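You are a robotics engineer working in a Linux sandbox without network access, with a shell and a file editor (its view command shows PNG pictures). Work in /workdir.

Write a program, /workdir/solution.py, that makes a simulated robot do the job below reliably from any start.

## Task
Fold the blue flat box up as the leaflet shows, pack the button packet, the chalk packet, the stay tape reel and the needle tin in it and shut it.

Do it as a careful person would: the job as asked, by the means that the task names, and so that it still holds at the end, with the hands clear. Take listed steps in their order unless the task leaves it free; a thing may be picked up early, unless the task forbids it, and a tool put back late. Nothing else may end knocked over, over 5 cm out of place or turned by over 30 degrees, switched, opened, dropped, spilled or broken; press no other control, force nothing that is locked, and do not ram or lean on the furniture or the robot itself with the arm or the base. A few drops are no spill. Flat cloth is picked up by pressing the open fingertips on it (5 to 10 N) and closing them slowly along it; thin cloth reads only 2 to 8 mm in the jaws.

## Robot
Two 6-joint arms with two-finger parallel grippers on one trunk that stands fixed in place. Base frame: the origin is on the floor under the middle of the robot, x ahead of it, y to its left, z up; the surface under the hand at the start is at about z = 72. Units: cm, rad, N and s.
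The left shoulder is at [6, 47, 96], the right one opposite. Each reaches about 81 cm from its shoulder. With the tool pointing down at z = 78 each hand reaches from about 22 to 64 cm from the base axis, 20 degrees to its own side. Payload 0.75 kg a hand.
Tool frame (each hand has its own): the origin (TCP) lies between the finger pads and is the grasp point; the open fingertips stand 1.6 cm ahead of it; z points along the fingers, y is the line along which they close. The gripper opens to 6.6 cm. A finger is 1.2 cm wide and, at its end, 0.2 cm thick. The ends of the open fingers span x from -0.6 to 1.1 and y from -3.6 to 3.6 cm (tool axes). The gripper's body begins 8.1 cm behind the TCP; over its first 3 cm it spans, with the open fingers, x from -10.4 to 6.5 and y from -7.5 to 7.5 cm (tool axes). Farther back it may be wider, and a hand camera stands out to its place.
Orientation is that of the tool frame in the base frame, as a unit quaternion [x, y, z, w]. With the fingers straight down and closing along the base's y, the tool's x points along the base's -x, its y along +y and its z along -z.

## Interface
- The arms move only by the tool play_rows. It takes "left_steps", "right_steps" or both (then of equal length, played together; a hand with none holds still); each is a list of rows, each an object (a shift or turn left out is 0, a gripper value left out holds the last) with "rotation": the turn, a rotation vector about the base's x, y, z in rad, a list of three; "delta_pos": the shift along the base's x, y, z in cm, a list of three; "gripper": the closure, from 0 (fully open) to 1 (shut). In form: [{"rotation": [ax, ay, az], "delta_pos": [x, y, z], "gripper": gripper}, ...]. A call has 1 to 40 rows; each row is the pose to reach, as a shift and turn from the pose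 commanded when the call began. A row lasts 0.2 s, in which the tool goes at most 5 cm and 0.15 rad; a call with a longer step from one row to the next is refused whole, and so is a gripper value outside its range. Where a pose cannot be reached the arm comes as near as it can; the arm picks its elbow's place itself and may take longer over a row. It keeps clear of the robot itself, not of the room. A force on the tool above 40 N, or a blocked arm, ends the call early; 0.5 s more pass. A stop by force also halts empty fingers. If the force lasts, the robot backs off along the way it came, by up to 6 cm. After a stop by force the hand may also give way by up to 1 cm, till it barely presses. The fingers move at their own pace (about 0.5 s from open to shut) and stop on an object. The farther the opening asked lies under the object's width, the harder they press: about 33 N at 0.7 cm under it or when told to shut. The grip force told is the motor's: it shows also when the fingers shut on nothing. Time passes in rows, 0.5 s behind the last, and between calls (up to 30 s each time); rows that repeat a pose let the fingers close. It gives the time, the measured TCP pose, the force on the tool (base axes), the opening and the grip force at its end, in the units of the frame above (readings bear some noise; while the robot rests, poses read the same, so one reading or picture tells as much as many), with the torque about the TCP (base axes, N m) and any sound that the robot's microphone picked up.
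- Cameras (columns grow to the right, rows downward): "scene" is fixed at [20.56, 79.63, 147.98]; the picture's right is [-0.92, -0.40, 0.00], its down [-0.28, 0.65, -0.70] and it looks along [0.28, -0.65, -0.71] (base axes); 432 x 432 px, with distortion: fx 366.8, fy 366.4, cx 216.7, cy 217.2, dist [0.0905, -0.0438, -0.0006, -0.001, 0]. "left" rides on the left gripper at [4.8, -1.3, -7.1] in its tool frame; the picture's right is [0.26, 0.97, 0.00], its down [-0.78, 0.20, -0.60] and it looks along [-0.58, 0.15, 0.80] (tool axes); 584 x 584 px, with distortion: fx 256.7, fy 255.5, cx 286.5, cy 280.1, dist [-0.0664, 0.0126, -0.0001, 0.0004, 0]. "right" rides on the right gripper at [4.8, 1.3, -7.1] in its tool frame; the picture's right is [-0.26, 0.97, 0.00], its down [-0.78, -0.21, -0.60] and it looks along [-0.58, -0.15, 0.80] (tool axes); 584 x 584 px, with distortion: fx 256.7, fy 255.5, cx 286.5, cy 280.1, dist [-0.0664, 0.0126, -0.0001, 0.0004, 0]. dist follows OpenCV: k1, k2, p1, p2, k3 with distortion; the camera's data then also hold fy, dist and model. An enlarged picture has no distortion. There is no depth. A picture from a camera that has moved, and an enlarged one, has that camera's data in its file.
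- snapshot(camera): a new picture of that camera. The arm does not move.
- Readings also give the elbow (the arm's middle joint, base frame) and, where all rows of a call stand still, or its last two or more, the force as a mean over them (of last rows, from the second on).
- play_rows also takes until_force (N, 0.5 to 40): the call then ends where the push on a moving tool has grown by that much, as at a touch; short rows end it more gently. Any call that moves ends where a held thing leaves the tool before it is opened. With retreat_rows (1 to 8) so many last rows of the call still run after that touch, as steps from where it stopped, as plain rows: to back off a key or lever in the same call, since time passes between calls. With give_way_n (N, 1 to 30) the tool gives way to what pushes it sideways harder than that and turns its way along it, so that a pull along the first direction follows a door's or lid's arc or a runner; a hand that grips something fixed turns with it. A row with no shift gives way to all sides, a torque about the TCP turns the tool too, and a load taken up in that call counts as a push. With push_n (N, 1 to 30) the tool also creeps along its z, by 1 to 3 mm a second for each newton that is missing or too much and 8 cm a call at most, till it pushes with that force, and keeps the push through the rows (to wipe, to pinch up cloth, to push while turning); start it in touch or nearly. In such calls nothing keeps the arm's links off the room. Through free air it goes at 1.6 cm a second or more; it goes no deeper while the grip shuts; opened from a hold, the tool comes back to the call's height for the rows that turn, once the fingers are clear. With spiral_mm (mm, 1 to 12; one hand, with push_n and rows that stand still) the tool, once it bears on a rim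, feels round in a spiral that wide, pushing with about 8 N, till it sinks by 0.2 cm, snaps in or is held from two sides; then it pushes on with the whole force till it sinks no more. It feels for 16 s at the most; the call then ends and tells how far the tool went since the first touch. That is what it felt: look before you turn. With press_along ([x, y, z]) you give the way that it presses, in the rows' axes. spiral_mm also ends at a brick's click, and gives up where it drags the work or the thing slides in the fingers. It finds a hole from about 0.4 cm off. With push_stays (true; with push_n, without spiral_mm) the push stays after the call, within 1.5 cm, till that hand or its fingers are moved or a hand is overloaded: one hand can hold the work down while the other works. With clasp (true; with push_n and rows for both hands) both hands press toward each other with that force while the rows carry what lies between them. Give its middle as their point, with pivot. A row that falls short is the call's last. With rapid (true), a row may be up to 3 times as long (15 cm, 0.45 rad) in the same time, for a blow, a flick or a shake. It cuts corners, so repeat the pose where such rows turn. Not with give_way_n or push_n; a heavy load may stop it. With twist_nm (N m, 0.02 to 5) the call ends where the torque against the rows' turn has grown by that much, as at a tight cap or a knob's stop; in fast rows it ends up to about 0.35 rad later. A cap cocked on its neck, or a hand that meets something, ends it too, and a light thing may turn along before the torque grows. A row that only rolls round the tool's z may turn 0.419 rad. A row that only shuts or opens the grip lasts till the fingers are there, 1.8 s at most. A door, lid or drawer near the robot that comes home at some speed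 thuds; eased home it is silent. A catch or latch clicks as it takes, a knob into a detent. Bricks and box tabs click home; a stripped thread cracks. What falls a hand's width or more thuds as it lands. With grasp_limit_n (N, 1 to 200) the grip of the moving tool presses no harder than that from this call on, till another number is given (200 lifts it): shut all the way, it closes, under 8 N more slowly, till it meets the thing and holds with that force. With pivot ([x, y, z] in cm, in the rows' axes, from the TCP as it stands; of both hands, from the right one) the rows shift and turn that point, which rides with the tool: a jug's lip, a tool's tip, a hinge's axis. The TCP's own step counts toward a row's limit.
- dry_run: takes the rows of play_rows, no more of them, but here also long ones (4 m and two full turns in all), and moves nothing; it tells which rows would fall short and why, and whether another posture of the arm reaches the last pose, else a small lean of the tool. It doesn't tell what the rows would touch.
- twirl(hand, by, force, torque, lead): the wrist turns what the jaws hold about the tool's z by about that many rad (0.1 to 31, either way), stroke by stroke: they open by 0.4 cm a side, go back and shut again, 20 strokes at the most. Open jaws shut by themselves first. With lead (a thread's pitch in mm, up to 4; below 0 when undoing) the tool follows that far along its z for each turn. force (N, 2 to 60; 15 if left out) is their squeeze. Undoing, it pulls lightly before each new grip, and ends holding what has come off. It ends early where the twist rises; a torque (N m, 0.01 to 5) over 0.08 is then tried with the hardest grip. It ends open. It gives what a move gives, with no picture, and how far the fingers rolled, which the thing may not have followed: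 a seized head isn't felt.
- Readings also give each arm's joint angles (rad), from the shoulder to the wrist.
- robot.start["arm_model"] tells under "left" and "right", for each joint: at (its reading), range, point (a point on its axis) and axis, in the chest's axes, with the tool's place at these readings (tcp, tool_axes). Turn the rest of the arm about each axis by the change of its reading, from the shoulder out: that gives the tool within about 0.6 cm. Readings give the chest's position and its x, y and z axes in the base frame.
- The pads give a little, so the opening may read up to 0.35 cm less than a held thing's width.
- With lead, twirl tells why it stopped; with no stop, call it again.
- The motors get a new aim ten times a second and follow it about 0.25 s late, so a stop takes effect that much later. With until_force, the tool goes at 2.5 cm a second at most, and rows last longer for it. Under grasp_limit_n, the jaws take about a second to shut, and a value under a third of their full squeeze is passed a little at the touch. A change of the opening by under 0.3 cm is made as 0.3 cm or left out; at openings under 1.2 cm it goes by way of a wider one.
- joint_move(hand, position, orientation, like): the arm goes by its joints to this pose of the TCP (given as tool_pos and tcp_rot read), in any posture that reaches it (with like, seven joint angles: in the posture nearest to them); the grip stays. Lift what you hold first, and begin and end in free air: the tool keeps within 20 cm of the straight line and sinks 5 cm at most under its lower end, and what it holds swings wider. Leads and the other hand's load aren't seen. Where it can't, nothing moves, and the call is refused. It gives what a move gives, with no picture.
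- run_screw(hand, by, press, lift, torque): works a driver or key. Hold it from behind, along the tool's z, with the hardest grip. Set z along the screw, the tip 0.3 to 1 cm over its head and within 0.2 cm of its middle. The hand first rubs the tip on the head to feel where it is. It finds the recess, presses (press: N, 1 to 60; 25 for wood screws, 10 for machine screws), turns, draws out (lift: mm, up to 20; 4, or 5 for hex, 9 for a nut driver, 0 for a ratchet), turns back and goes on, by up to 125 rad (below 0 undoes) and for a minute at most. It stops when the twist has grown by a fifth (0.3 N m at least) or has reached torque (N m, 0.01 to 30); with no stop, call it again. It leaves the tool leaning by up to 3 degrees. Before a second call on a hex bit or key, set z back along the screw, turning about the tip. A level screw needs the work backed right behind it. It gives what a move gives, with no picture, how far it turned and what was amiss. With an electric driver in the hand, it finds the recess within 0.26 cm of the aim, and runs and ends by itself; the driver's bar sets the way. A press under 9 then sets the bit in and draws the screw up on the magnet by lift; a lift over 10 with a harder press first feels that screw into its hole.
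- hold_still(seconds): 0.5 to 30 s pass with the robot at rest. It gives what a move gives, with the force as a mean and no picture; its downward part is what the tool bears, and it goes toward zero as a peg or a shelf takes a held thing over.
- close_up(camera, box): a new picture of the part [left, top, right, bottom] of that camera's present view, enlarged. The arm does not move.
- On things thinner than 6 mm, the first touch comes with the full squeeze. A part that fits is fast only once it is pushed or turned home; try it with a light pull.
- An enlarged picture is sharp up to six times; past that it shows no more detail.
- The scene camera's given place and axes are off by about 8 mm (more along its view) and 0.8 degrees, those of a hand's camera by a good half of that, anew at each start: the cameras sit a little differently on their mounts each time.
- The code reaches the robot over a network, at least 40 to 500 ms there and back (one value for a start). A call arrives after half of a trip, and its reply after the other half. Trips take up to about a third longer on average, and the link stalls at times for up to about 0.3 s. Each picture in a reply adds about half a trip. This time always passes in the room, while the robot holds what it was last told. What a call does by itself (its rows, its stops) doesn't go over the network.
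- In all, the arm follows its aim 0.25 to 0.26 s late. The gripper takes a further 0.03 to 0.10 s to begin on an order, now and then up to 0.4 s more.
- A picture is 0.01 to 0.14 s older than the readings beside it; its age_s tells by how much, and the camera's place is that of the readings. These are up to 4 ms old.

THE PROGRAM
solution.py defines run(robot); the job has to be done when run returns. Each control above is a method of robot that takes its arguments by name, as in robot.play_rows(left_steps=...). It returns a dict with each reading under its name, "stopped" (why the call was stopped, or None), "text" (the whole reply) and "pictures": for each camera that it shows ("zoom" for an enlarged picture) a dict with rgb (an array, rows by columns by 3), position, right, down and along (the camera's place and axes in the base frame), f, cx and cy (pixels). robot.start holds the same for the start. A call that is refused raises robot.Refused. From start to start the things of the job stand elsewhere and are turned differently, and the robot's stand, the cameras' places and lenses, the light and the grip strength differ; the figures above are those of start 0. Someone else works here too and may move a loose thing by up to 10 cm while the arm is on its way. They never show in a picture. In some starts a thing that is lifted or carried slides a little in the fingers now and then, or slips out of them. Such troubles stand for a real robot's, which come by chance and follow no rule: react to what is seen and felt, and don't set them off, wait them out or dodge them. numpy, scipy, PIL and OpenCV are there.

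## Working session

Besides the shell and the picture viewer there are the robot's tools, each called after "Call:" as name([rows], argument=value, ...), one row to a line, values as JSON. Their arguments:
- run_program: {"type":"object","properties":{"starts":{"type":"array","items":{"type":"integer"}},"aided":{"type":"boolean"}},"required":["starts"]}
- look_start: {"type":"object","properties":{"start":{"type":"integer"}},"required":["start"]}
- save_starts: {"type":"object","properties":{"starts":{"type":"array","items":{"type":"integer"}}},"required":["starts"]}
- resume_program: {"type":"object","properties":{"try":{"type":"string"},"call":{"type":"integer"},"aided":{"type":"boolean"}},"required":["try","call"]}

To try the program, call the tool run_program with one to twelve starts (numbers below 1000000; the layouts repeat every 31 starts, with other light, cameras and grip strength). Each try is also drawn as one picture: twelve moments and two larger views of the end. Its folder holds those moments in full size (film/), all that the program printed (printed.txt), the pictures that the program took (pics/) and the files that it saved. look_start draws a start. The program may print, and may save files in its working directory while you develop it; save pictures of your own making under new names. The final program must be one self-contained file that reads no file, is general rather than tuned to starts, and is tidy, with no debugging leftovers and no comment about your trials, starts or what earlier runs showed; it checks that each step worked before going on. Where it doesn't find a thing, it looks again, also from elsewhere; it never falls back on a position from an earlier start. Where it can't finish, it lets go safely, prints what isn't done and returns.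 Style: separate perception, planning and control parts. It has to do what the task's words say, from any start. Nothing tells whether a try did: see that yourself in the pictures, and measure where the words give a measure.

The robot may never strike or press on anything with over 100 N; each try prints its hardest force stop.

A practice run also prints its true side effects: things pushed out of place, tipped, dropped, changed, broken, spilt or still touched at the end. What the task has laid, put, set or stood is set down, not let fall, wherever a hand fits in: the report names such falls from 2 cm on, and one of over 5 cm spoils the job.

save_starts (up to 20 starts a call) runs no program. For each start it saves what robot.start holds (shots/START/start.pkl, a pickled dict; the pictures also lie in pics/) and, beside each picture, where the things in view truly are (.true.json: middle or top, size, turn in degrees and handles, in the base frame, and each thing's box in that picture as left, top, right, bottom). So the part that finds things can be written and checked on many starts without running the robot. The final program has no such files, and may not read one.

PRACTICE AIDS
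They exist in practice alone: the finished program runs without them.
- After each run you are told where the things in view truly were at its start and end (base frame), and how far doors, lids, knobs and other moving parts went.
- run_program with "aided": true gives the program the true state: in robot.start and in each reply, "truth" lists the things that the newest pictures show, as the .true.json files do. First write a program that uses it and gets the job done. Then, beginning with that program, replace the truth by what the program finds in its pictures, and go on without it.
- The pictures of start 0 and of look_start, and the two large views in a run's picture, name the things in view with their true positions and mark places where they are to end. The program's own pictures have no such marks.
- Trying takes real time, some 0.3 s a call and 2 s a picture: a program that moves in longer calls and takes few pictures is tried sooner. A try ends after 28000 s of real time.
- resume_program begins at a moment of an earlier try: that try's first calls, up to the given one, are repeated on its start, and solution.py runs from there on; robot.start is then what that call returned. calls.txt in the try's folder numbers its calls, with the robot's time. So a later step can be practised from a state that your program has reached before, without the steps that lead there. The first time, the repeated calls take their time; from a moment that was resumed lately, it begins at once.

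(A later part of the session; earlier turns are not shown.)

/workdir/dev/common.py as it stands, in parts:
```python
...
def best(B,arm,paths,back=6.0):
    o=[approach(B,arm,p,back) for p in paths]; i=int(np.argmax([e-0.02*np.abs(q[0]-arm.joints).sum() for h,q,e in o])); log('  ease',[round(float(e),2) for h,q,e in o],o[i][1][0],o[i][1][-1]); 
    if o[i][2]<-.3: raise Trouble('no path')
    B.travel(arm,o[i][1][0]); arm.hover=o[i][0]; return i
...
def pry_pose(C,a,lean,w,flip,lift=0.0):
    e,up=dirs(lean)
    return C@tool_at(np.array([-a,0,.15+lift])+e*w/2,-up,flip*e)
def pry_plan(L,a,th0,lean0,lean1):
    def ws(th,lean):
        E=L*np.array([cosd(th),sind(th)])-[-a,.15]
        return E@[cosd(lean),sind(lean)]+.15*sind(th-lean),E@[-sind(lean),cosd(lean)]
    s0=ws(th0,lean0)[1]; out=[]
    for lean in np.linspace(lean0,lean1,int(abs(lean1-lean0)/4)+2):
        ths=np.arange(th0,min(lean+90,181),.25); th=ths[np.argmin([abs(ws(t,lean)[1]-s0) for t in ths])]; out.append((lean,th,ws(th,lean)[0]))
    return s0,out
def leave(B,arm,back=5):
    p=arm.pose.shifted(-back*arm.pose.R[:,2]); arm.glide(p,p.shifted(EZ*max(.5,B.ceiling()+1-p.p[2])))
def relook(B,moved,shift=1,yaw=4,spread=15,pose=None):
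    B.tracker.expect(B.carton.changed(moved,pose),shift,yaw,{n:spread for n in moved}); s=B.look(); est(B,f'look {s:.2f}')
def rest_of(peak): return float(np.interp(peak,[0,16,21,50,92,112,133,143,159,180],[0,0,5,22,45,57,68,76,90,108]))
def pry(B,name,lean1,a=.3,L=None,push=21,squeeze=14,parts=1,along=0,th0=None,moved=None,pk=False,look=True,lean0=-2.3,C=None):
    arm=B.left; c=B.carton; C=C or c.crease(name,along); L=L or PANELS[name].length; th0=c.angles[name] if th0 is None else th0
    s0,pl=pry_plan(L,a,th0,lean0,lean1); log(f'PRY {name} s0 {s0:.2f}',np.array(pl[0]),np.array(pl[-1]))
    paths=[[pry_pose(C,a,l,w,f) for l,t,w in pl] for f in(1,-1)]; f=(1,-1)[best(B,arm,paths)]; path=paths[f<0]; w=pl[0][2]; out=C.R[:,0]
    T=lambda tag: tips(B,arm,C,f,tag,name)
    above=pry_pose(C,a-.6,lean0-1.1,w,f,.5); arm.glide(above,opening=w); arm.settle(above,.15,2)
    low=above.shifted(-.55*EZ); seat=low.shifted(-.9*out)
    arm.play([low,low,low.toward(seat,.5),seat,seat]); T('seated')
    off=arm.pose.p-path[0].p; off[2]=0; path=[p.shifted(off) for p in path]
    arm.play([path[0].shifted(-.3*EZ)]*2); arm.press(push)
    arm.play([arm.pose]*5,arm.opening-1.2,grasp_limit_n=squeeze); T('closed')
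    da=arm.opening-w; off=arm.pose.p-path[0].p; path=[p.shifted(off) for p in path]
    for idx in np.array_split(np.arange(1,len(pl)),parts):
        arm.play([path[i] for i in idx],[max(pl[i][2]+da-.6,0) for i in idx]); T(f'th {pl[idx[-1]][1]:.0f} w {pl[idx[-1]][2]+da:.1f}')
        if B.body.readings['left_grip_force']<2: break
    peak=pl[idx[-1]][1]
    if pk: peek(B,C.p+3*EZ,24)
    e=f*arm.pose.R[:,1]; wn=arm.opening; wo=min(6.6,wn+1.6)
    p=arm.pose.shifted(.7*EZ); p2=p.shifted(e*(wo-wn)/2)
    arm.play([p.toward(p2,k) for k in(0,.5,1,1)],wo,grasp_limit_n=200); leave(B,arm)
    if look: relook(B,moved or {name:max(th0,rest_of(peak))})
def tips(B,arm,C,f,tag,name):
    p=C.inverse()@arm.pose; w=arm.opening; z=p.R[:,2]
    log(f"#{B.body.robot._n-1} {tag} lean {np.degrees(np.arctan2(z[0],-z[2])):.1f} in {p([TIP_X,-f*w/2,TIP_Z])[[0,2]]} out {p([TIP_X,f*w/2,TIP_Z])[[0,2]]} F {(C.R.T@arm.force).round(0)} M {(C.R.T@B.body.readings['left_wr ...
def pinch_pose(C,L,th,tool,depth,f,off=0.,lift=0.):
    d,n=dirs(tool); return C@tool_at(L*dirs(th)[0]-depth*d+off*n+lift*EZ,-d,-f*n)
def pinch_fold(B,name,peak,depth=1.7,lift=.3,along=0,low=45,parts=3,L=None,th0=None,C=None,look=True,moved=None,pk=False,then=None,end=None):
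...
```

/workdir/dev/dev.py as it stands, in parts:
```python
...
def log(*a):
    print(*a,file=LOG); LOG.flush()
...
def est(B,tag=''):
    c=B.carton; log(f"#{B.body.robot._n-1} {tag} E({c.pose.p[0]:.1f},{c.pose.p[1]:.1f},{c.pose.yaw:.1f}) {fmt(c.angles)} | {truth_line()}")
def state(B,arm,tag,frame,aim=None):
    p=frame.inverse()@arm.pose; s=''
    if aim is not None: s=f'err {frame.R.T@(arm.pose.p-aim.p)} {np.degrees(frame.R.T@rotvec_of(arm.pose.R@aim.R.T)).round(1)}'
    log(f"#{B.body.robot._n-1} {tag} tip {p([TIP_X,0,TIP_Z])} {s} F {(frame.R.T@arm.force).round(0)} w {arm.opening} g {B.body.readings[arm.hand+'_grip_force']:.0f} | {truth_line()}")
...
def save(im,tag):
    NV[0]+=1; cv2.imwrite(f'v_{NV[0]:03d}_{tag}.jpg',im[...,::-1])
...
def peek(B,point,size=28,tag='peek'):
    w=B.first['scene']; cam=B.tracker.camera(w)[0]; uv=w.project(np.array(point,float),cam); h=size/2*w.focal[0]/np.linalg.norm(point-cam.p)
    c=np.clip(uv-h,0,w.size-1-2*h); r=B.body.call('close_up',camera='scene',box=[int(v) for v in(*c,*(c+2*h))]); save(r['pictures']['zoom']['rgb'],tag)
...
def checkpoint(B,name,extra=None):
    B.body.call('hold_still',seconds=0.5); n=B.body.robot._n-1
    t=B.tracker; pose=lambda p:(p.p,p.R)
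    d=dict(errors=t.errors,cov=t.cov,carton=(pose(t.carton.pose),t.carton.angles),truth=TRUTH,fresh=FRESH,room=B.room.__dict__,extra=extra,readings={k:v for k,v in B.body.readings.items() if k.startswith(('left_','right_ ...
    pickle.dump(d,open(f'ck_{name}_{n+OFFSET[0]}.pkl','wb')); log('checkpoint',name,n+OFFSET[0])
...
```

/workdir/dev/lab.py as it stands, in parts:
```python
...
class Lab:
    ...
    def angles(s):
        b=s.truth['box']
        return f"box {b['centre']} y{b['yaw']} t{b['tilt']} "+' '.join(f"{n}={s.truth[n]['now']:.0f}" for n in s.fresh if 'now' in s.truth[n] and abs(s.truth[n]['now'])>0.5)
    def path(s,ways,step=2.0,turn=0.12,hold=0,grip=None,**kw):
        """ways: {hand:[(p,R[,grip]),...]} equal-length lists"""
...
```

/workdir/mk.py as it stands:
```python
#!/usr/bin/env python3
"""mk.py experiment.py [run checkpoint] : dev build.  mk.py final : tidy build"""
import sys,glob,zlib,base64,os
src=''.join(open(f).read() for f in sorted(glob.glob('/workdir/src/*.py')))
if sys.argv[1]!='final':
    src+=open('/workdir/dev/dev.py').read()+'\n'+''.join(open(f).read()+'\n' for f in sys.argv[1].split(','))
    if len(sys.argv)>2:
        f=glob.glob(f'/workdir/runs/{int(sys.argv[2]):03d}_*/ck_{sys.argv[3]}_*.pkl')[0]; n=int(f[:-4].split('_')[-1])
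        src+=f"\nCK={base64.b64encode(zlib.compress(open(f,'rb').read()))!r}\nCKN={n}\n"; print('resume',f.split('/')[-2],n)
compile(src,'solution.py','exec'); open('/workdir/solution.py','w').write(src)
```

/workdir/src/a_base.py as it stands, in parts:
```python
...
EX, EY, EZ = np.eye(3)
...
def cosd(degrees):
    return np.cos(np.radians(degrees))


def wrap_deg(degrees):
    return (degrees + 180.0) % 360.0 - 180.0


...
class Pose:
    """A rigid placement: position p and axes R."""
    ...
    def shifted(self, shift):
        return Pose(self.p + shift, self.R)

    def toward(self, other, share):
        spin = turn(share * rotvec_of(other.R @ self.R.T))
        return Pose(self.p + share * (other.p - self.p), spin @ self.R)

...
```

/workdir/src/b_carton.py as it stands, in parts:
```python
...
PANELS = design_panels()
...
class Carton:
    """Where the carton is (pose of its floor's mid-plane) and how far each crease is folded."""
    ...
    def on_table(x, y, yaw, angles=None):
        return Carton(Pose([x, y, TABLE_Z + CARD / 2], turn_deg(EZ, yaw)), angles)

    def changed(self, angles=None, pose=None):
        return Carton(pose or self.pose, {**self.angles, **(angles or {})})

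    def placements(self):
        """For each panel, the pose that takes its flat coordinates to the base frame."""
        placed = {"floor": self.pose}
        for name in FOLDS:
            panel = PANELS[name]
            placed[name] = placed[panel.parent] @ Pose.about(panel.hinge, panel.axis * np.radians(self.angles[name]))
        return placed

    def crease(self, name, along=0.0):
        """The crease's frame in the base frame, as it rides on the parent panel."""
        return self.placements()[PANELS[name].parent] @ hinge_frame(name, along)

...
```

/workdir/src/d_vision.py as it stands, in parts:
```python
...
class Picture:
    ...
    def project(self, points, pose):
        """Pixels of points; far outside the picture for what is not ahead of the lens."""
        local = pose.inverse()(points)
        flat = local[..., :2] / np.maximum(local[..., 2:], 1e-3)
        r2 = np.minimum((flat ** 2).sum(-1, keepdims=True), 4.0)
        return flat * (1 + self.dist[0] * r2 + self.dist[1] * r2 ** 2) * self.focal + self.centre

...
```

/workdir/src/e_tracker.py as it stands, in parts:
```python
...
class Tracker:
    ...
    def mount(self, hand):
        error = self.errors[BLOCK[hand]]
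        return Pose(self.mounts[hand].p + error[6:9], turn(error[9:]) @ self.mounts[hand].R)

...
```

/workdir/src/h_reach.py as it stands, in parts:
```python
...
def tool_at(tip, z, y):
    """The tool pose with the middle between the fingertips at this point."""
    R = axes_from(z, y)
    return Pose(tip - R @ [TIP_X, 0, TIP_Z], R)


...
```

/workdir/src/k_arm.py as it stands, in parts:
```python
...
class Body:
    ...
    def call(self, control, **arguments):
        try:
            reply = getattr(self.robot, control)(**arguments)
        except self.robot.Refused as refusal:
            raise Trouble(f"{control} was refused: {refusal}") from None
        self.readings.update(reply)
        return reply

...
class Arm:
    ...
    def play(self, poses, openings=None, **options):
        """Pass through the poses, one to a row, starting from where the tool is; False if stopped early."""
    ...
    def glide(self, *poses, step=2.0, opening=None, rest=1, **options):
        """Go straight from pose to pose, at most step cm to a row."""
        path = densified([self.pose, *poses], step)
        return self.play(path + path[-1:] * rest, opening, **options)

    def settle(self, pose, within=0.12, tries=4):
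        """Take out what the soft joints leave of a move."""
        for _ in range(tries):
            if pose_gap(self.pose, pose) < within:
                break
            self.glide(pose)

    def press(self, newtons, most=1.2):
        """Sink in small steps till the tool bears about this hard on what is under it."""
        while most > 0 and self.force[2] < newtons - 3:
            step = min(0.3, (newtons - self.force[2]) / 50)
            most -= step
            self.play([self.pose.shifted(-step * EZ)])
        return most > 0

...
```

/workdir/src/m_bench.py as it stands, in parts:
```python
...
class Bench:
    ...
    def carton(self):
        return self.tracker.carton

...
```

View /workdir/tmp/s.png

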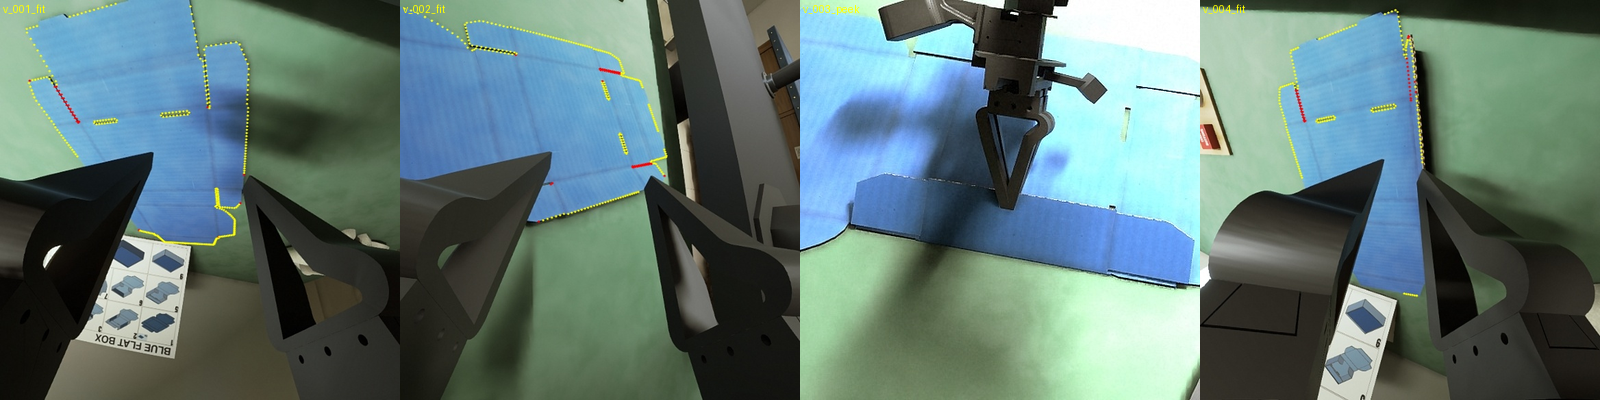

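```bash
cd /workdir
python3 - <<'E'
s=open('dev/common.py').read()
a=s.index('def pry(B'); b=s.index('def tips(')
s=s[:a]+'''def pry(B,name,lean1,a=.8,L=None,push=21,squeeze=11,parts=1,along=0,th0=None,moved=None,pk=False,look=True,C=None,bias=.2):
    arm=B.left; c=B.carton; C=C or c.crease(name,along); L=L or PANELS[name].length; th0=c.angles[name] if th0 is None else th0
    lean0=-np.degrees(.3/(a+L*cosd(th0)))-bias
    s0,pl=pry_plan(L,a,th0,lean0,lean1); log(f'PRY {name} s0 {s0:.2f}',np.array(pl[0]),np.array(pl[-1]))
    paths=[[pry_pose(C,a,l,w,f) for l,t,w in pl] for f in(1,-1)]; f=(1,-1)[best(B,arm,paths)]; path=paths[f<0]; w=pl[0][2]; out=C.R[:,0]
    T=lambda tag: tips(B,arm,C,f,tag,name)
    above=pry_pose(C,a-.7,lean0-.3,w,f,.5); arm.glide(above,opening=w); arm.settle(above,.15,2)
    low=above.shifted(-.42*EZ); arm.play([low,low]); 
    for k in range(3):
        gap=(arm.pose.p-path[0].p)@out+.4
        if gap<.15: break
        p=Pose([*arm.pose.p[:2],low.p[2]],low.R); q=p.shifted(-(gap+.3)*out); arm.play([p.toward(q,.5),q,q]); T('seated')
    off=arm.pose.p-path[0].p; off[2]=0; path=[p.shifted(off) for p in path]
    arm.play([path[0].shifted(-.3*EZ)]*2); arm.press(push)
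    arm.play([arm.pose]*5,arm.opening-1.2,grasp_limit_n=squeeze); T('closed')
    da=arm.opening-w; off=arm.pose.p-path[0].p; path=[p.shifted(off) for p in path]
    for idx in np.array_split(np.arange(1,len(pl)),parts):
        arm.play([path[i] for i in idx],[max(pl[i][2]+da-.6,0) for i in idx]); T(f'th {pl[idx[-1]][1]:.0f} w {pl[idx[-1]][2]+da:.1f}')
        if B.body.readings['left_grip_force']<2: break
    peak=pl[idx[-1]][1]
    if pk: peek(B,C.p+3*EZ,24)
    e=f*arm.pose.R[:,1]; wn=arm.opening; wo=min(6.6,wn+1.6)
    p=arm.pose.shifted(.7*EZ); p2=p.shifted(e*(wo-wn)/2)
    arm.play([p.toward(p2,k) for k in(0,.5,1,1)],wo,grasp_limit_n=200); leave(B,arm)
    if look: relook(B,moved or {name:max(th0,rest_of(peak))})
'''+s[b:]
s+='''
def carry(B,name,x,y,yaw,depth=2.,along=0):
    arm=B.left; c=B.carton; g=c.changed(pose=Carton.on_table(x,y,yaw).pose); th=c.angles[name]; L=PANELS[name].length
    ways=[c.changed(pose=c.pose.toward(g.pose,k)) for k in np.linspace(0,1,int(max(abs(wrap_deg(yaw-c.pose.yaw))/5,np.linalg.norm(c.pose.p-g.pose.p)/1.5))+2)]
    paths=[[pinch_pose(k.crease(name,along),L,th,th,depth,f,0,.15*(k is not ways[0])) for k in ways] for f in(1,-1)]; path=paths[best(B,arm,paths)]
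    arm.glide(arm.hover,path[0],opening=2.6); arm.play([path[0]]*3,0,grasp_limit_n=200); arm.play(path[1:]+path[-1:]); arm.play([arm.pose]*3,2.4); leave(B,arm,4)
    relook(B,{},1.5,8,pose=g.pose)
def ear(B,name,peak=150,reach=3.8,depth=1.8,sig=None,parts=3,down=0.,pk=True):
    arm=B.left; c=B.carton; side=PANELS[name].parent; e0=c.angles[name]; s0=c.angles[side]; sig=sig or s0; P=PANELS[name]; sx=np.sign(P.hinge[0])
    def pose(e,s,f,dz=0.):
        pl=c.changed({name:e,side:s}).placements()[name]
        return (pl@tool_at(np.array([sx*(13.7-depth),P.hinge[1]+P.out[1]*reach,0]),[-sx,0,0],[0,0,f])).shifted(dz*EZ)
    es=np.linspace(e0,peak,int((peak-e0)/6)+2); rest=rest_of(peak); log('EAR',name)
    paths=[[pose(e0,s0,f)]+[pose(e,sig,f,-down) for e in es] for f in(1,-1)]; f=(1,-1)[best(B,arm,paths)]; path=paths[f<0]
    T=lambda tag,aim: state(B,arm,tag,c.pose,aim)
    arm.glide(arm.hover,path[0],opening=2.4); arm.play([path[0]]*3,0,grasp_limit_n=200); arm.glide(path[1],step=.5); T('shut',path[1])
    for idx in np.array_split(np.arange(2,len(path)),parts): arm.play([path[i] for i in idx]+[path[idx[-1]]]); T(f'e {es[idx[-1]-1]:.0f}',path[idx[-1]])
    if pk: peek(B,c.crease(name).p,26)
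    arm.play([pose(e,sig+(s0-sig)*k,f) for e,k in zip(np.linspace(peak,rest,12)[1:],np.linspace(0,1,11))]); T('back',pose(rest,s0,f))
    arm.play([arm.pose]*3,2.2); leave(B,arm,4); relook(B,{name:rest,side:s0},1.5,10)
'''
open('dev/common.py','w').write(s)
E
cat > dev/x.py <<'E'
DRAW=True
def experiment(B):
    carry(B,'left side',40,30,-95)
    pry(B,'right side',42,parts=4)
    if B.carton.angles['right side']<15: pry(B,'right side',42,parts=3)
    checkpoint(B,'rs1')
    if B.carton.angles['right side']<15: return
    pinch_fold(B,'right side',136,parts=1)
    checkpoint(B,'rs2')
    ear(B,'left back ear',sig=62)
E
./mk.py dev/common.py,dev/x.py 18 ls2
```

```text
resume 018_start19 73
```

Call:
resume_program(try="018_start19", call=73, aided=true)

```text
start 19: the program ran to its end; ended at 171 s after 46 calls; force stops 0; side effects: none; picture: runs/019_start19/film.png
truly, at the start (base frame, cm): blue flat box middle [36.4, 19.9, 72.1], turned -59.0 degrees; button packet middle [41.5, -10.7, 73.6], turned -169.0 degrees; blue flat box inside top [36.5, 20.0, 72.3], turned -59.0 degrees; chalk packet middle [34.7, -20.9, 73.6], turned -169.0 degrees; stay tape reel middle [33.0, -12.4, 73.6], turned -169.0 degrees; needle tin middle [43.2, -19.2, 73.6], turned -169.0 degrees; blue flat box right side middle [42.2, 10.0, 72.1], turned to 0.0 degrees (shut 90.0, open 0.0); blue flat box front wall middle [28.0, 14.9, 72.1], turned to -0.0 degrees (shut 90.0, open 0.0); blue flat box back wall middle [44.8, 24.9, 72.1], turned to -0.0 degrees (shut 90.0, open 0.0); blue flat box right back ear middle [50.6, 15.0, 72.1], turned to 0.0 degrees (shut 90.0, open 0.0); blue flat box right front ear middle [33.6, 4.9, 72.1], turned to -0.0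 degrees (shut 90.0, open 0.0); blue flat box wall top middle [25.6, 13.5, 72.1], turned to -0.0 degrees (shut 90.0, open 0.0); blue flat box left side middle [30.5, 29.8, 72.1], turned to 0.0 degrees (shut 90.0, open 0.0); blue flat box inner wall middle [23.4, 12.2, 72.1], turned to 0.0 degrees (shut 90.0, open 0.0); blue flat box left back ear middle [38.9, 34.7, 72.1], turned to 0.0 degrees (shut 90.0, open 0.0); blue flat box left front ear middle [21.9, 24.7, 72.1], turned to -0.0 degrees (shut 90.0, open 0.0)
truly, at the end (base frame, cm): blue flat box middle [40.1, 33.7, 72.2], turned -97.0 degrees; button packet middle [41.5, -10.7, 73.6], turned -169.0 degrees; blue flat box inside top [40.2, 33.7, 72.3], turned -97.0 degrees; chalk packet middle [34.7, -20.9, 73.6], turned -169.0 degrees; stay tape reel middle [33.0, -12.4, 73.6], turned -169.0 degrees; needle tin middle [43.2, -19.2, 73.6], turned -169.0 degrees; blue flat box left side middle [41.2, 43.7, 74.3], turned to 67.8 degrees (shut 90.0, open 0.0); blue flat box left back ear middle [50.9, 42.6, 74.3], turned to -1.3 degrees (shut 90.0, open 0.0); blue flat box left front ear middle [31.3, 44.9, 74.3], turned to -1.2 degrees (shut 90.0, open 0.0); blue flat box back wall middle [49.8, 32.6, 72.1], turned to -0.0 degrees (shut 90.0, open 0.0); blue flat box front wall middle [30.4, 34.8, 72.2], turned to 0.1 degrees (shut 90.0, open 0.0); blue flat box wall top middle [27.7, 35.1, 72.2], turned to 0.0 degrees (shut 90.0, open 0.0); blue flat box right side middle [38.7, 22.3, 72.6], turned to 11.0 degrees (shut 90.0, open 0.0); blue flat box inner wall middle [25.1, 35.5, 72.2], turned to 0.0 degrees (shut 90.0, open 0.0); blue flat box right back ear middle [48.4, 21.2, 72.6], turned to 0.2 degrees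 (shut 90.0, open 0.0); blue flat box right front ear middle [28.8, 23.5, 72.6], turned to 0.3 degrees (shut 90.0, open 0.0)
truly, parts that move: blue flat box right side turns from 90 (shut) to 0 (open) degrees: 0 at the start, 0 to 23.7 on the way, 11 at the end; blue flat box front wall turns from 90 (shut) to 0 (open) degrees: -0 at the start, -0 to 0.3 on the way, 0.1 at the end; blue flat box back wall turns from 90 (shut) to 0 (open) degrees: -0 at the start, -0.3 to 0.1 on the way, -0 at the end; blue flat box right back ear turns from 90 (shut) to 0 (open) degrees: 0 at the start, 0 to 0.2 on the way, 0.2 at the end; blue flat box right front ear turns from 90 (shut) to 0 (open) degrees: -0 at the start, -0 to 0.3 on the way, 0.3 at the end; blue flat box wall top turns from 90 (shut) to 0 (open) degrees: -0 at the start, -0 to -0 on the way, 0 at the end; blue flat box left side turns from 90 (shut) to 0 (open) degrees: 0 at the start, 0 to 136.2 on the way, 67.8 at the end; blue flat box inner wall turns from 90 (shut) to 0 (open) degrees: 0 at the start, 0 to 0 on the way, 0 at the end
```

```bash
cd /workdir && ./sheet.py v_ -s 400 -c 4
```

```text
  ease [0.98, 0.92] [ 0.06  0.1   2.43  0.64  0.57 -0.16] [-0.01  0.48  2.07  0.56  0.71 -0.55]
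#8 look 0.83 E(40.0,29.9,-95.3) LS=69 | T(39.8,29.8,-95) LS=68
PRY right side s0 0.17 [-3.33 -0.01  5.51] [42.   51.99  5.15]
  ease [-2.54, 0.99] [ 0.73  0.53  1.67 -0.06  0.97  0.67] [ 0.36  0.64  2.    1.27  0.74 -0.82]
#14 seated lean -3.1 in [-0.33  0.28] out [ 5.1  -0.02] F [6. 3. 5.] M 0.17 w 5.44 g 0 | T(39.8,29.9,-95) LS=68
#15 seated lean -3.2 in [-1.07  0.32] out [4.52 0.  ] F [6. 2. 5.] M -0.34 w 5.6 g 2 | T(39.8,30.0,-96) LS=68
#16 seated lean -3.6 in [-1.46  0.35] out [ 4.11 -0.  ] F [7. 3. 5.] M -0.28 w 5.58 g 2 | T(39.9,30.4,-96) LS=68
#21 closed lean -3.0 in [-1.18  0.24] out [ 4.02 -0.03] F [ 4. -3. 19.] M 0.58 w 5.2 g 12 | T(39.9,30.4,-96) LS=68
#22 th 13 w 5.2 lean 7.5 in [-1.18  0.28] out [3.94 0.95] F [ 2. -3. 20.] M 0.72 w 5.16 g 10 | T(39.9,30.4,-96) LS=68 RS=13
#23 th 26 w 5.1 lean 19.5 in [-1.01  0.31] out [3.18 1.79] F [ 3. -1. 14.] M 0.22 w 4.44 g 0 | T(40.0,30.6,-96) LS=68 RS=7
#27 look 0.87 E(40.3,31.5,-96.3) LS=68 RS=7 | T(40.0,31.5,-96) LS=68 RS=7
PRY right side s0 0.75 [-3.35  7.09  5.46] [42.   59.34  5.03]
  ease [-2.6, 0.99] [ 0.7   0.51  1.72 -0.06  0.95  0.63] [ 0.31  0.64  2.01  1.23  0.77 -0.85]
#32 seated lean -3.0 in [-0.27  0.26] out [ 5.18 -0.03] F [4. 1. 4.] M -0.13 w 5.46 g 0 | T(40.0,31.6,-96) LS=68 RS=7
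#33 seated lean -3.4 in [-0.87  0.3 ] out [ 4.68 -0.03] F [8. 4. 4.] M -0.23 w 5.56 g 2 | T(40.0,31.6,-96) LS=68 RS=7
#34 seated lean -3.5 in [-1.33  0.31] out [ 4.22 -0.02] F [7. 2. 5.] M -0.31 w 5.56 g 3 | T(40.0,31.9,-97) LS=68 RS=7
#39 closed lean -3.2 in [-1.15  0.26] out [ 4.05 -0.03] F [ 4. -4. 18.] M 0.37 w 5.2 g 12 | T(40.0,32.0,-97) LS=68 RS=7
#40 th 25 w 5.1 lean 11.5 in [-1.14  0.31] out [3.87 1.33] F [ 7. -0. 17.] M 0.50 w 5.12 g 9 | T(40.0,32.0,-97) LS=68 RS=24
#41 th 42 w 5.0 lean 26.8 in [-1.47  0.35] out [2.39 2.3 ] F [ 4. -1. 12.] M 0.13 w 4.32 g 0 | T(40.2,32.9,-96) LS=68 RS=11
#45 look 0.89 E(40.4,33.7,-96.8) LS=68 RS=11 | T(40.1,33.7,-97) LS=68 RS=11
checkpoint rs1 119
end #46 clock 171.3 real 104

/workdir/runs/019_start19 3
```

```bash
cd /workdir && sed -i 's/gap=(arm.pose.p-path\[0\].p)@out+.4/gap=(arm.pose.p-path[0].p)@out+.3/; s/q=p.shifted(-(gap+.3)\*out); arm.play(\[p.toward(q,.5),q,q\]); T(.seated.)/q=p.shifted(-(gap+.5)*out); arm.play([p.toward(q,.5),q,q])/; s/pl\[i\]\[2\]+da-.6,0/pl[i][2]+da-.9,0/' dev/common.py && cat > dev/x.py <<'E'
DRAW=False
def experiment(B):
    carry(B,'left side',40,30,-95)
    checkpoint(B,'carried')
    pry(B,'right side',42,parts=6,a=.5,push=27,squeeze=19)
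    if B.carton.angles['right side']<15: pry(B,'right side',42,parts=4,a=.2,push=27,squeeze=19)
    checkpoint(B,'rs1')
    if B.carton.angles['right side']<15: return
    pinch_fold(B,'right side',136,parts=1)
    checkpoint(B,'rs2')
    ear(B,'left back ear',sig=62)
E
./mk.py dev/common.py,dev/x.py 18 ls2
```

```text
resume 018_start19 73
```

Call:
resume_program(try="018_start19", call=73, aided=true)

```text
start 19: the program ran to its end; ended at 171 s after 48 calls; force stops 0; side effects: none; picture: runs/020_start19/film.png
truly, at the start (base frame, cm): blue flat box middle [36.4, 19.9, 72.1], turned -59.0 degrees; button packet middle [41.5, -10.7, 73.6], turned -169.0 degrees; blue flat box inside top [36.5, 20.0, 72.3], turned -59.0 degrees; chalk packet middle [34.7, -20.9, 73.6], turned -169.0 degrees; stay tape reel middle [33.0, -12.4, 73.6], turned -169.0 degrees; needle tin middle [43.2, -19.2, 73.6], turned -169.0 degrees; blue flat box right side middle [42.2, 10.0, 72.1], turned to 0.0 degrees (shut 90.0, open 0.0); blue flat box front wall middle [28.0, 14.9, 72.1], turned to -0.0 degrees (shut 90.0, open 0.0); blue flat box back wall middle [44.8, 24.9, 72.1], turned to -0.0 degrees (shut 90.0, open 0.0); blue flat box right back ear middle [50.6, 15.0, 72.1], turned to 0.0 degrees (shut 90.0, open 0.0); blue flat box right front ear middle [33.6, 4.9, 72.1], turned to -0.0 degrees (shut 90.0, open 0.0); blue flat box wall top middle [25.6, 13.5, 72.1], turned to -0.0 degrees (shut 90.0, open 0.0); blue flat box left side middle [30.5, 29.8, 72.1], turned to 0.0 degrees (shut 90.0, open 0.0); blue flat box inner wall middle [23.4, 12.2, 72.1], turned to 0.0 degrees (shut 90.0, open 0.0); blue flat box left back ear middle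 [38.9, 34.7, 72.1], turned to 0.0 degrees (shut 90.0, open 0.0); blue flat box left front ear middle [21.9, 24.7, 72.1], turned to -0.0 degrees (shut 90.0, open 0.0)
truly, at the end (base frame, cm): blue flat box middle [39.4, 33.0, 72.2], turned -91.0 degrees; button packet middle [41.5, -10.7, 73.6], turned -169.0 degrees; blue flat box inside top [39.6, 33.0, 72.3], turned -91.0 degrees; chalk packet middle [34.7, -20.9, 73.6], turned -169.0 degrees; stay tape reel middle [33.0, -12.4, 73.6], turned -169.0 degrees; needle tin middle [43.2, -19.2, 73.6], turned -169.0 degrees; blue flat box right front ear middle [29.1, 21.8, 72.3], turned to 0.3 degrees (shut 90.0, open 0.0); blue flat box front wall middle [29.6, 33.3, 72.2], turned to 0.4 degrees (shut 90.0, open 0.0); blue flat box wall top middle [27.0, 33.4, 72.2], turned to 0.0 degrees (shut 90.0, open 0.0); blue flat box inner wall middle [24.3, 33.4, 72.2], turned to 0.0 degrees (shut 90.0, open 0.0); blue flat box right side middle [39.1, 21.5, 72.3], turned to 4.1 degrees (shut 90.0, open 0.0); blue flat box left front ear middle [29.7, 43.4, 74.3], turned to -1.2 degrees (shut 90.0, open 0.0); blue flat box left side middle [39.7, 43.1, 74.3], turned to 68.2 degrees (shut 90.0, open 0.0); blue flat box right back ear middle [48.8, 21.3, 72.3], turned to 0.4 degrees (shut 90.0, open 0.0); blue flat box back wall middle [49.2, 32.8, 72.2], turned to 0.0 degrees (shut 90.0, open 0.0); blue flat box left back ear middle [49.4, 42.9, 74.3], turned to -1.3 degrees (shut 90.0, open 0.0)
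truly, parts that move: blue flat box right side turns from 90 (shut) to 0 (open) degrees: 0 at the start, 0 to 17.4 on the way, 4.1 at the end; blue flat box front wall turns from 90 (shut) to 0 (open) degrees: -0 at the start, -0 to 0.4 on the way, 0.4 at the end; blue flat box back wall turns from 90 (shut) to 0 (open) degrees: -0 at the start, -0.2 to 0.3 on the way, 0 at the end; blue flat box right back ear turns from 90 (shut) to 0 (open) degrees: 0 at the start, 0 to 0.4 on the way, 0.4 at the end; blue flat box right front ear turns from 90 (shut) to 0 (open) degrees: -0 at the start, -0 to 0.3 on the way, 0.3 at the end; blue flat box wall top turns from 90 (shut) to 0 (open) degrees: -0 at the start, -0 to -0 on the way, 0 at the end; blue flat box left side turns from 90 (shut) to 0 (open) degrees: 0 at the start, 0 to 69.5 on the way, 68.2 at the end; blue flat box inner wall turns from 90 (shut) to 0 (open) degrees: 0 at the start, 0 to 0 on the way, 0 at the end
```

```bash
cd /workdir && ./sheet.py v_ -s 400 -c 4
```

```text
  ease [0.98, 0.92] [ 0.06  0.1   2.43  0.64  0.57 -0.16] [-0.01  0.48  2.07  0.56  0.71 -0.55]
#8 look 0.84 E(40.0,30.0,-95.1) LS=69 | T(39.8,29.9,-95) LS=68
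checkpoint carried 82
PRY right side s0 0.17 [-3.51 -0.01  5.21] [42.   49.49  4.95]
  ease [-2.54, 0.99] [ 0.73  0.54  1.67 -0.06  0.98  0.68] [ 0.36  0.65  2.    1.28  0.74 -0.82]
#22 closed lean -3.1 in [-0.94  0.25] out [ 4.17 -0.03] F [ 1. -6. 26.] M 0.79 w 5.12 g 16 | T(39.9,30.3,-96) LS=68
#23 th 8 w 5.1 lean 3.5 in [-0.93  0.26] out [4.19 0.57] F [ 1. -6. 30.] M 1.02 w 5.12 g 16 | T(39.9,30.3,-96) LS=68 RS=8
#24 th 17 w 5.1 lean 11.9 in [-0.96  0.3 ] out [4.01 1.35] F [-0. -5. 29.] M 0.95 w 5.08 g 15 | T(39.9,30.3,-96) LS=68 RS=17
#25 th 25 w 5.0 lean 19.6 in [-0.62  0.28] out [3.11 1.61] F [ 0. -5. 22.] M 0.39 w 3.96 g 0 | T(40.0,30.6,-96) LS=68 RS=5
#29 look 0.85 E(40.2,31.3,-96.1) LS=69 RS=6 | T(39.9,31.3,-96) LS=68 RS=5
PRY right side s0 0.63 [-3.72  5.61  4.87] [42.   52.61  4.7 ]
  ease [-2.59, 0.99] [ 0.72  0.52  1.71 -0.07  0.96  0.65] [ 0.33  0.64  2.01  1.25  0.76 -0.84]
#42 closed lean -3.7 in [-0.6   0.26] out [ 3.57 -0.01] F [-0. -8. 23.] M 0.42 w 4.18 g 14 | T(39.4,32.4,-91 tilt 1) LS=68
#43 th 18 w 4.1 lean 7.6 in [-0.34  0.3 ] out [2.99 0.74] F [-0. -4. 22.] M 0.34 w 3.36 g 0 | T(39.5,32.1,-91 tilt 2) LS=68
#47 look 0.90 E(39.6,33.0,-91.3) LS=69 RS=3 | T(39.4,33.0,-91) LS=68 RS=4
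checkpoint rs1 121
end #48 clock 171.2 real 99

/workdir/runs/020_start19 0
```

```bash
cd /workdir && python3 - <<'E'
s=open('dev/common.py').read()
s=s.replace("arm.play([arm.pose]*5,arm.opening-1.2,grasp_limit_n=squeeze); T('closed')","T('pressed'); arm.play([arm.pose]*5,0,grasp_limit_n=squeeze); T('closed')")
s=s.replace("arm.play([path[i] for i in idx],[max(pl[i][2]+da-.9,0) for i in idx]);","arm.play([path[i] for i in idx]);")
s=s.replace("arm.play([p.toward(q,.5),q,q])","arm.play([p.toward(q,.5),q,q]); T('seat')")
s=s.replace("if B.body.readings['left_grip_force']<2: break","if arm.opening<pl[idx[-1]][2]+da-1.5: break")
open('dev/common.py','w').write(s)
E
cat > dev/x.py <<'E'
DRAW=False
def experiment(B):
    pry(B,'right side',42,parts=6,a=.5,push=24,squeeze=12)
    if B.carton.angles['right side']<15: return
    checkpoint(B,'rs1')
    pinch_fold(B,'right side',136,parts=1)
    checkpoint(B,'rs2')
    ear(B,'left back ear',sig=62)
E
./mk.py dev/common.py,dev/x.py 20 carried
```

```text
resume 020_start19 82
```

Call:
resume_program(try="020_start19", call=82, aided=true)

```text
start 19: the program ran to its end; ended at 145 s after 19 calls; force stops 0; side effects: none; picture: runs/021_start19/film.png
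truly, at the start (base frame, cm): blue flat box middle [36.4, 19.9, 72.1], turned -59.0 degrees; button packet middle [41.5, -10.7, 73.6], turned -169.0 degrees; blue flat box inside top [36.5, 20.0, 72.3], turned -59.0 degrees; chalk packet middle [34.7, -20.9, 73.6], turned -169.0 degrees; stay tape reel middle [33.0, -12.4, 73.6], turned -169.0 degrees; needle tin middle [43.2, -19.2, 73.6], turned -169.0 degrees; blue flat box right side middle [42.2, 10.0, 72.1], turned to 0.0 degrees (shut 90.0, open 0.0); blue flat box front wall middle [28.0, 14.9, 72.1], turned to -0.0 degrees (shut 90.0, open 0.0); blue flat box back wall middle [44.8, 24.9, 72.1], turned to -0.0 degrees (shut 90.0, open 0.0); blue flat box right back ear middle [50.6, 15.0, 72.1], turned to 0.0 degrees (shut 90.0, open 0.0); blue flat box right front ear middle [33.6, 4.9, 72.1], turned to -0.0 degrees (shut 90.0, open 0.0); blue flat box wall top middle [25.6, 13.5, 72.1], turned to -0.0 degrees (shut 90.0, open 0.0); blue flat box left side middle [30.5, 29.8, 72.1], turned to 0.0 degrees (shut 90.0, open 0.0); blue flat box inner wall middle [23.4, 12.2, 72.1], turned to 0.0 degrees (shut 90.0, open 0.0); blue flat box left back ear middle [38.9, 34.7, 72.1], turned to 0.0 degrees (shut 90.0, open 0.0); blue flat box left front ear middle [21.9, 24.7, 72.1], turned to -0.0 degrees (shut 90.0, open 0.0)
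truly, at the end (base frame, cm): blue flat box middle [39.8, 30.1, 72.2], turned -93.0 degrees; button packet middle [41.5, -10.7, 73.6], turned -169.0 degrees; blue flat box inside top [39.9, 30.1, 72.3], turned -93.0 degrees; chalk packet middle [34.7, -20.9, 73.6], turned -169.0 degrees; stay tape reel middle [33.0, -12.4, 73.6], turned -169.0 degrees; needle tin middle [43.2, -19.2, 73.6], turned -169.0 degrees; blue flat box front wall middle [30.0, 30.6, 72.2], turned to 0.0 degrees (shut 90.0, open 0.0); blue flat box wall top middle [27.3, 30.7, 72.2], turned to 0.0 degrees (shut 90.0, open 0.0); blue flat box right front ear middle [29.2, 19.1, 72.2], turned to 0.3 degrees (shut 90.0, open 0.0); blue flat box inner wall middle [24.7, 30.9, 72.2], turned to 0.0 degrees (shut 90.0, open 0.0); blue flat box right side middle [39.1, 18.6, 72.2], turned to 0.0 degrees (shut 90.0, open 0.0); blue flat box left front ear middle [30.3, 40.7, 74.3], turned to -1.3 degrees (shut 90.0, open 0.0); blue flat box left side middle [40.3, 40.1, 74.3], turned to 68.2 degrees (shut 90.0, open 0.0); blue flat box back wall middle [49.5, 29.5, 72.2], turned to -0.0 degrees (shut 90.0, open 0.0); blue flat box right back ear middle [48.8, 18.1, 72.2], turned to 0.4 degrees (shut 90.0, open 0.0); blue flat box left back ear middle [50.0, 39.6, 74.3], turned to -1.3 degrees (shut 90.0, open 0.0)
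truly, parts that move: blue flat box right side turns from 90 (shut) to 0 (open) degrees: 0 at the start, 0 to 7 on the way, 0 at the end; blue flat box front wall turns from 90 (shut) to 0 (open) degrees: -0 at the start, -0 to 0.1 on the way, 0 at the end; blue flat box back wall turns from 90 (shut) to 0 (open) degrees: -0 at the start, -0.2 to 0.3 on the way, -0 at the end; blue flat box right back ear turns from 90 (shut) to 0 (open) degrees: 0 at the start, 0 to 0.4 on the way, 0.4 at the end; blue flat box right front ear turns from 90 (shut) to 0 (open) degrees: -0 at the start, -0 to 0.3 on the way, 0.3 at the end; blue flat box wall top turns from 90 (shut) to 0 (open) degrees: -0 at the start, -0 to -0 on the way, 0 at the end; blue flat box left side turns from 90 (shut) to 0 (open) degrees: 0 at the start, 0 to 69.5 on the way, 68.2 at the end; blue flat box inner wall turns from 90 (shut) to 0 (open) degrees: 0 at the start, 0 to 0 on the way, 0 at the end
```

```bash
cd /workdir && ./sheet.py v_ -s 400 -c 4
```

```text
PRY right side s0 0.17 [-3.51 -0.01  5.21] [42.   49.49  4.95]
  ease [-2.54, 0.99] [ 0.73  0.54  1.67 -0.06  0.98  0.68] [ 0.36  0.65  2.    1.28  0.74 -0.82]
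#6 seat lean -3.1 in [-0.42  0.27] out [ 4.8  -0.01] F [6. 3. 6.] M -0.03 w 5.22 g 0 | T(39.3,30.6,-92) LS=68
#7 seat lean -3.1 in [-0.77  0.28] out [ 4.5  -0.01] F [7. 5. 5.] M -0.21 w 5.28 g 2 | T(39.4,30.7,-92) LS=68
#12 pressed lean -3.3 in [-0.78  0.27] out [ 4.41 -0.03] F [-0. -8. 22.] M -0.58 w 5.2 g 0 | T(39.4,30.7,-92) LS=68
#13 closed lean -3.5 in [-0.43  0.23] out [ 4.06 -0.05] F [ 1. -8. 21.] M -0.09 w 4.5 g 12 | T(39.4,30.6,-92) LS=68
#14 th 8 w 4.5 lean 3.3 in [-0.42  0.25] out [4.05 0.51] F [ 3. -4. 23.] M 0.75 w 4.48 g 12 | T(39.4,30.6,-92) LS=68 RS=7
#15 th 17 w 4.4 lean 11.6 in [0.47 0.26] out [0.47 0.26] F [-4. -6. 15.] M 0.03 w 0.0 g 4 | T(39.6,29.6,-92) LS=68
#19 look 0.88 E(40.0,30.1,-93.0) LS=69 | T(39.8,30.1,-93) LS=68
end #19 clock 145.3 real 41

/workdir/runs/021_start19 0
```

```bash
cd /workdir && tail -n 22 runs/021*/calls.txt | cut -c1-330; ls runs/021*/ runs/021*/film
```

```text
80 117.9 s joint_move
81 117.9 s snapshot
82 119.2 s hold_still
83 120.8 s joint_move
84 122.4 s play_rows
85 123.3 s play_rows
86 124.3 s play_rows
87 125.2 s play_rows
88 126.4 s play_rows
89 127.5 s play_rows
90 128.4 s play_rows
91 129.2 s play_rows
92 129.9 s play_rows
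93 130.7 s play_rows
94 131.4 s play_rows
95 137.8 s play_rows
96 138.7 s play_rows
97 140.9 s play_rows
98 142.2 s play_rows
99 144.0 s play_rows
100 145.3 s joint_move
101 145.4 s snapshot
runs/021_start19/:
calls.txt
film
film.png
log.txt
pics
printed.txt
solution.py

runs/021_start19/film:
00_106s.png
01_114s.png
02_114s.png
03_121s.png
04_121s.png
05_128s.png
06_128s.png
07_138s.png
08_138s.png
09_145s.png
10_145s.png
11_145s.png
```

```bash
cd /workdir && cat > dev/x.py <<'E'
DRAW=False
def tipzoom(B,arm,side,tag):
    P=B.first['left']; uv=P.project(np.array([.3,side*arm.opening/2,1.4]),B.tracker.mount('left'))
    r=B.body.call('close_up',camera='left',box=[int(v) for v in(*(uv-50),*(uv+50))]); save(r['pictures']['zoom']['rgb'],tag)
def experiment(B):
    B.body.call('hold_still',seconds=.5); est(B,'begin')
    name='right side'; a=.7; arm=B.left; c=B.carton; C=c.crease(name); L=4.7; out=C.R[:,0]
    lean0=-3.3; s0,pl=pry_plan(L,a,0,lean0,30)
    paths=[[pry_pose(C,a,l,w,f) for l,t,w in pl] for f in(1,-1)]; f=(1,-1)[best(B,arm,paths)]; path=paths[f<0]; w=pl[0][2]
    def T(tag): tips(B,arm,C,f,tag+' now %.1f'%TRUTH[name]['now'],name)
    T('hover'); above=pry_pose(C,a-.7,lean0-.3,w,f,.5); arm.glide(above,opening=w); T('above'); arm.settle(above,.15,2)
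    low=above.shifted(-.42*EZ); arm.play([low,low]); q=low.shifted(-1.4*out); arm.play([low.toward(q,.5),q,q]); T('seat')
    off=arm.pose.p-path[0].p; off[2]=0
    arm.play([path[0].shifted(off-.3*EZ)]*2); arm.press(22); T('pressed')
    arm.play([arm.pose],arm.opening-1.,grasp_limit_n=12); T('closed'); tipzoom(B,arm,f,'closed')
    w=arm.opening; off=arm.pose.p-pry_pose(C,a,lean0,w,f).p
    go=lambda l: arm.play([pry_pose(C,a,l,w,f).shifted(off)])
    go(3); T('3'); tipzoom(B,arm,f,'3')
    B.body.call('hold_still',seconds=4); T('still'); tipzoom(B,arm,f,'still')
    for l in(3,5,7,9,11,13,15,18,21):
        go(l); T(str(l))
        if TRUTH[name]['now']<4: break
        if l in(9,15): tipzoom(B,arm,f,str(l))
    tipzoom(B,arm,f,'end')
E
./mk.py dev/common.py,dev/x.py 20 carried
```

```text
resume 020_start19 82
```

Call:
resume_program(try="020_start19", call=82, aided=true)

```text
start 19: the program ran to its end; ended at 139 s after 20 calls; force stops 0; side effects: trim box is still touched; trim box right side is still touched; picture: runs/022_start19/film.png
truly, at the start (base frame, cm): blue flat box middle [36.4, 19.9, 72.1], turned -59.0 degrees; button packet middle [41.5, -10.7, 73.6], turned -169.0 degrees; blue flat box inside top [36.5, 20.0, 72.3], turned -59.0 degrees; chalk packet middle [34.7, -20.9, 73.6], turned -169.0 degrees; stay tape reel middle [33.0, -12.4, 73.6], turned -169.0 degrees; needle tin middle [43.2, -19.2, 73.6], turned -169.0 degrees; blue flat box right side middle [42.2, 10.0, 72.1], turned to 0.0 degrees (shut 90.0, open 0.0); blue flat box front wall middle [28.0, 14.9, 72.1], turned to -0.0 degrees (shut 90.0, open 0.0); blue flat box back wall middle [44.8, 24.9, 72.1], turned to -0.0 degrees (shut 90.0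, open 0.0); blue flat box right back ear middle [50.6, 15.0, 72.1], turned to 0.0 degrees (shut 90.0, open 0.0); blue flat box right front ear middle [33.6, 4.9, 72.1], turned to -0.0 degrees (shut 90.0, open 0.0); blue flat box wall top middle [25.6, 13.5, 72.1], turned to -0.0 degrees (shut 90.0, open 0.0); blue flat box left side middle [30.5, 29.8, 72.1], turned to 0.0 degrees (shut 90.0, open 0.0); blue flat box inner wall middle [23.4, 12.2, 72.1], turned to 0.0 degrees (shut 90.0, open 0.0); blue flat box left back ear middle [38.9, 34.7, 72.1], turned to 0.0 degrees (shut 90.0, open 0.0); blue flat box left front ear middle [21.9, 24.7, 72.1], turned to -0.0 degrees (shut 90.0, open 0.0)
truly, at the end (base frame, cm): blue flat box middle [39.9, 29.8, 72.2], turned -95.0 degrees; button packet middle [41.5, -10.7, 73.6], turned -169.0 degrees; blue flat box inside top [40.1, 29.8, 72.3], turned -95.0 degrees; chalk packet middle [34.7, -20.9, 73.6], turned -169.0 degrees; stay tape reel middle [33.0, -12.4, 73.6], turned -169.0 degrees; needle tin middle [43.2, -19.2, 73.6], turned -169.0 degrees; blue flat box right side middle [38.9, 18.4, 72.2], turned to 1.4 degrees (shut 90.0, open 0.0); blue flat box right back ear middle [48.6, 17.5, 72.2], turned to 0.4 degrees (shut 90.0, open 0.0); blue flat box right front ear middle [29.0, 19.3, 72.2], turned to 0.3 degrees (shut 90.0, open 0.0); blue flat box back wall middle [49.7, 28.9, 72.2], turned to 0.0 degrees (shut 90.0, open 0.0); blue flat box front wall middle [30.2, 30.7, 72.2], turned to 0.0 degrees (shut 90.0, open 0.0); blue flat box wall top middle [27.5, 31.0, 72.2], turned to 0.0 degrees (shut 90.0, open 0.0); blue flat box right lid wing middle [58.2, 17.6, 72.2], turned to 1.1 degrees (shut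 90.0, open 0.0); blue flat box inner wall middle [24.9, 31.2, 72.2], turned to 0.0 degrees (shut 90.0, open 0.0); blue flat box left side middle [40.9, 39.8, 74.3], turned to 68.3 degrees (shut 90.0, open 0.0); blue flat box lid middle [58.9, 28.1, 72.2], turned to 0.1 degrees (shut 90.0, open 0.0)
truly, parts that move: blue flat box right side turns from 90 (shut) to 0 (open) degrees: 0 at the start, 0 to 1.4 on the way, 1.4 at the end; blue flat box front wall turns from 90 (shut) to 0 (open) degrees: -0 at the start, -0 to -0 on the way, 0 at the end; blue flat box back wall turns from 90 (shut) to 0 (open) degrees: -0 at the start, -0 to -0 on the way, 0 at the end; blue flat box right back ear turns from 90 (shut) to 0 (open) degrees: 0 at the start, 0 to 0.4 on the way, 0.4 at the end; blue flat box right front ear turns from 90 (shut) to 0 (open) degrees: -0 at the start, -0 to 0.3 on the way, 0.3 at the end; blue flat box wall top turns from 90 (shut) to 0 (open) degrees: -0 at the start, -0 to -0 on the way, 0 at the end; blue flat box left side turns from 90 (shut) to 0 (open) degrees: 0 at the start, 0 to 68.3 on the way, 68.3 at the end; blue flat box inner wall turns from 90 (shut) to 0 (open) degrees: 0 at the start, 0 to 0 on the way, 0 at the end
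```

```bash
cd /workdir && ./sheet.py v_ -s 400 -c 3
```

```text
#1 begin E(40.0,30.0,-95.1) LS=69 | T(39.8,29.9,-95) LS=68
  ease [-1.6, 0.99] [ 0.73  0.53  1.67 -0.06  0.97  0.67] [ 0.46  0.6   1.96  0.96  0.6  -0.45]
#2 hover now 1.0 lean -3.9 in [0.63 6.67] out [3.02 6.51] F [-4. -4.  1.] M 0.03 w 2.4 g 0 | T(39.8,29.9,-95) LS=68
#3 above now 1.0 lean -3.7 in [-0.14  0.78] out [5.25 0.43] F [-4. -4.  3.] M 0.02 w 5.4 g 0 | T(39.8,29.9,-95) LS=68
#6 seat now 0.9 lean -3.0 in [-0.03  0.27] out [ 5.45 -0.02] F [7. 4. 3.] M -0.17 w 5.48 g 1 | T(39.8,30.0,-95) LS=68
#12 pressed now 0.9 lean -3.1 in [-0.04  0.27] out [ 5.39 -0.03] F [-1. -8. 20.] M -0.37 w 5.44 g 2 | T(39.8,30.0,-95) LS=68
#13 closed now 1.0 lean -3.2 in [0.13 0.26] out [4.72 0.  ] F [ 0. -6. 21.] M 0.68 w 4.6 g 2 | T(39.9,29.9,-95) LS=68
#15 3 now 1.4 lean 2.6 in [0.08 0.25] out [4.64 0.46] F [-0. -5. 23.] M 0.68 w 4.56 g 1 | T(39.9,29.9,-95) LS=68
#17 still now 1.4 lean 3.0 in [0.13 0.23] out [4.64 0.47] F [-0. -6. 22.] M 0.67 w 4.52 g 0 | T(39.9,29.8,-95) LS=68
#19 3 now 1.4 lean 3.1 in [0.13 0.24] out [4.66 0.49] F [-1. -3. 22.] M 0.65 w 4.54 g 1 | T(39.9,29.8,-95) LS=68
end #20 clock 138.7 real 32

/workdir/runs/022_start19 4
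```

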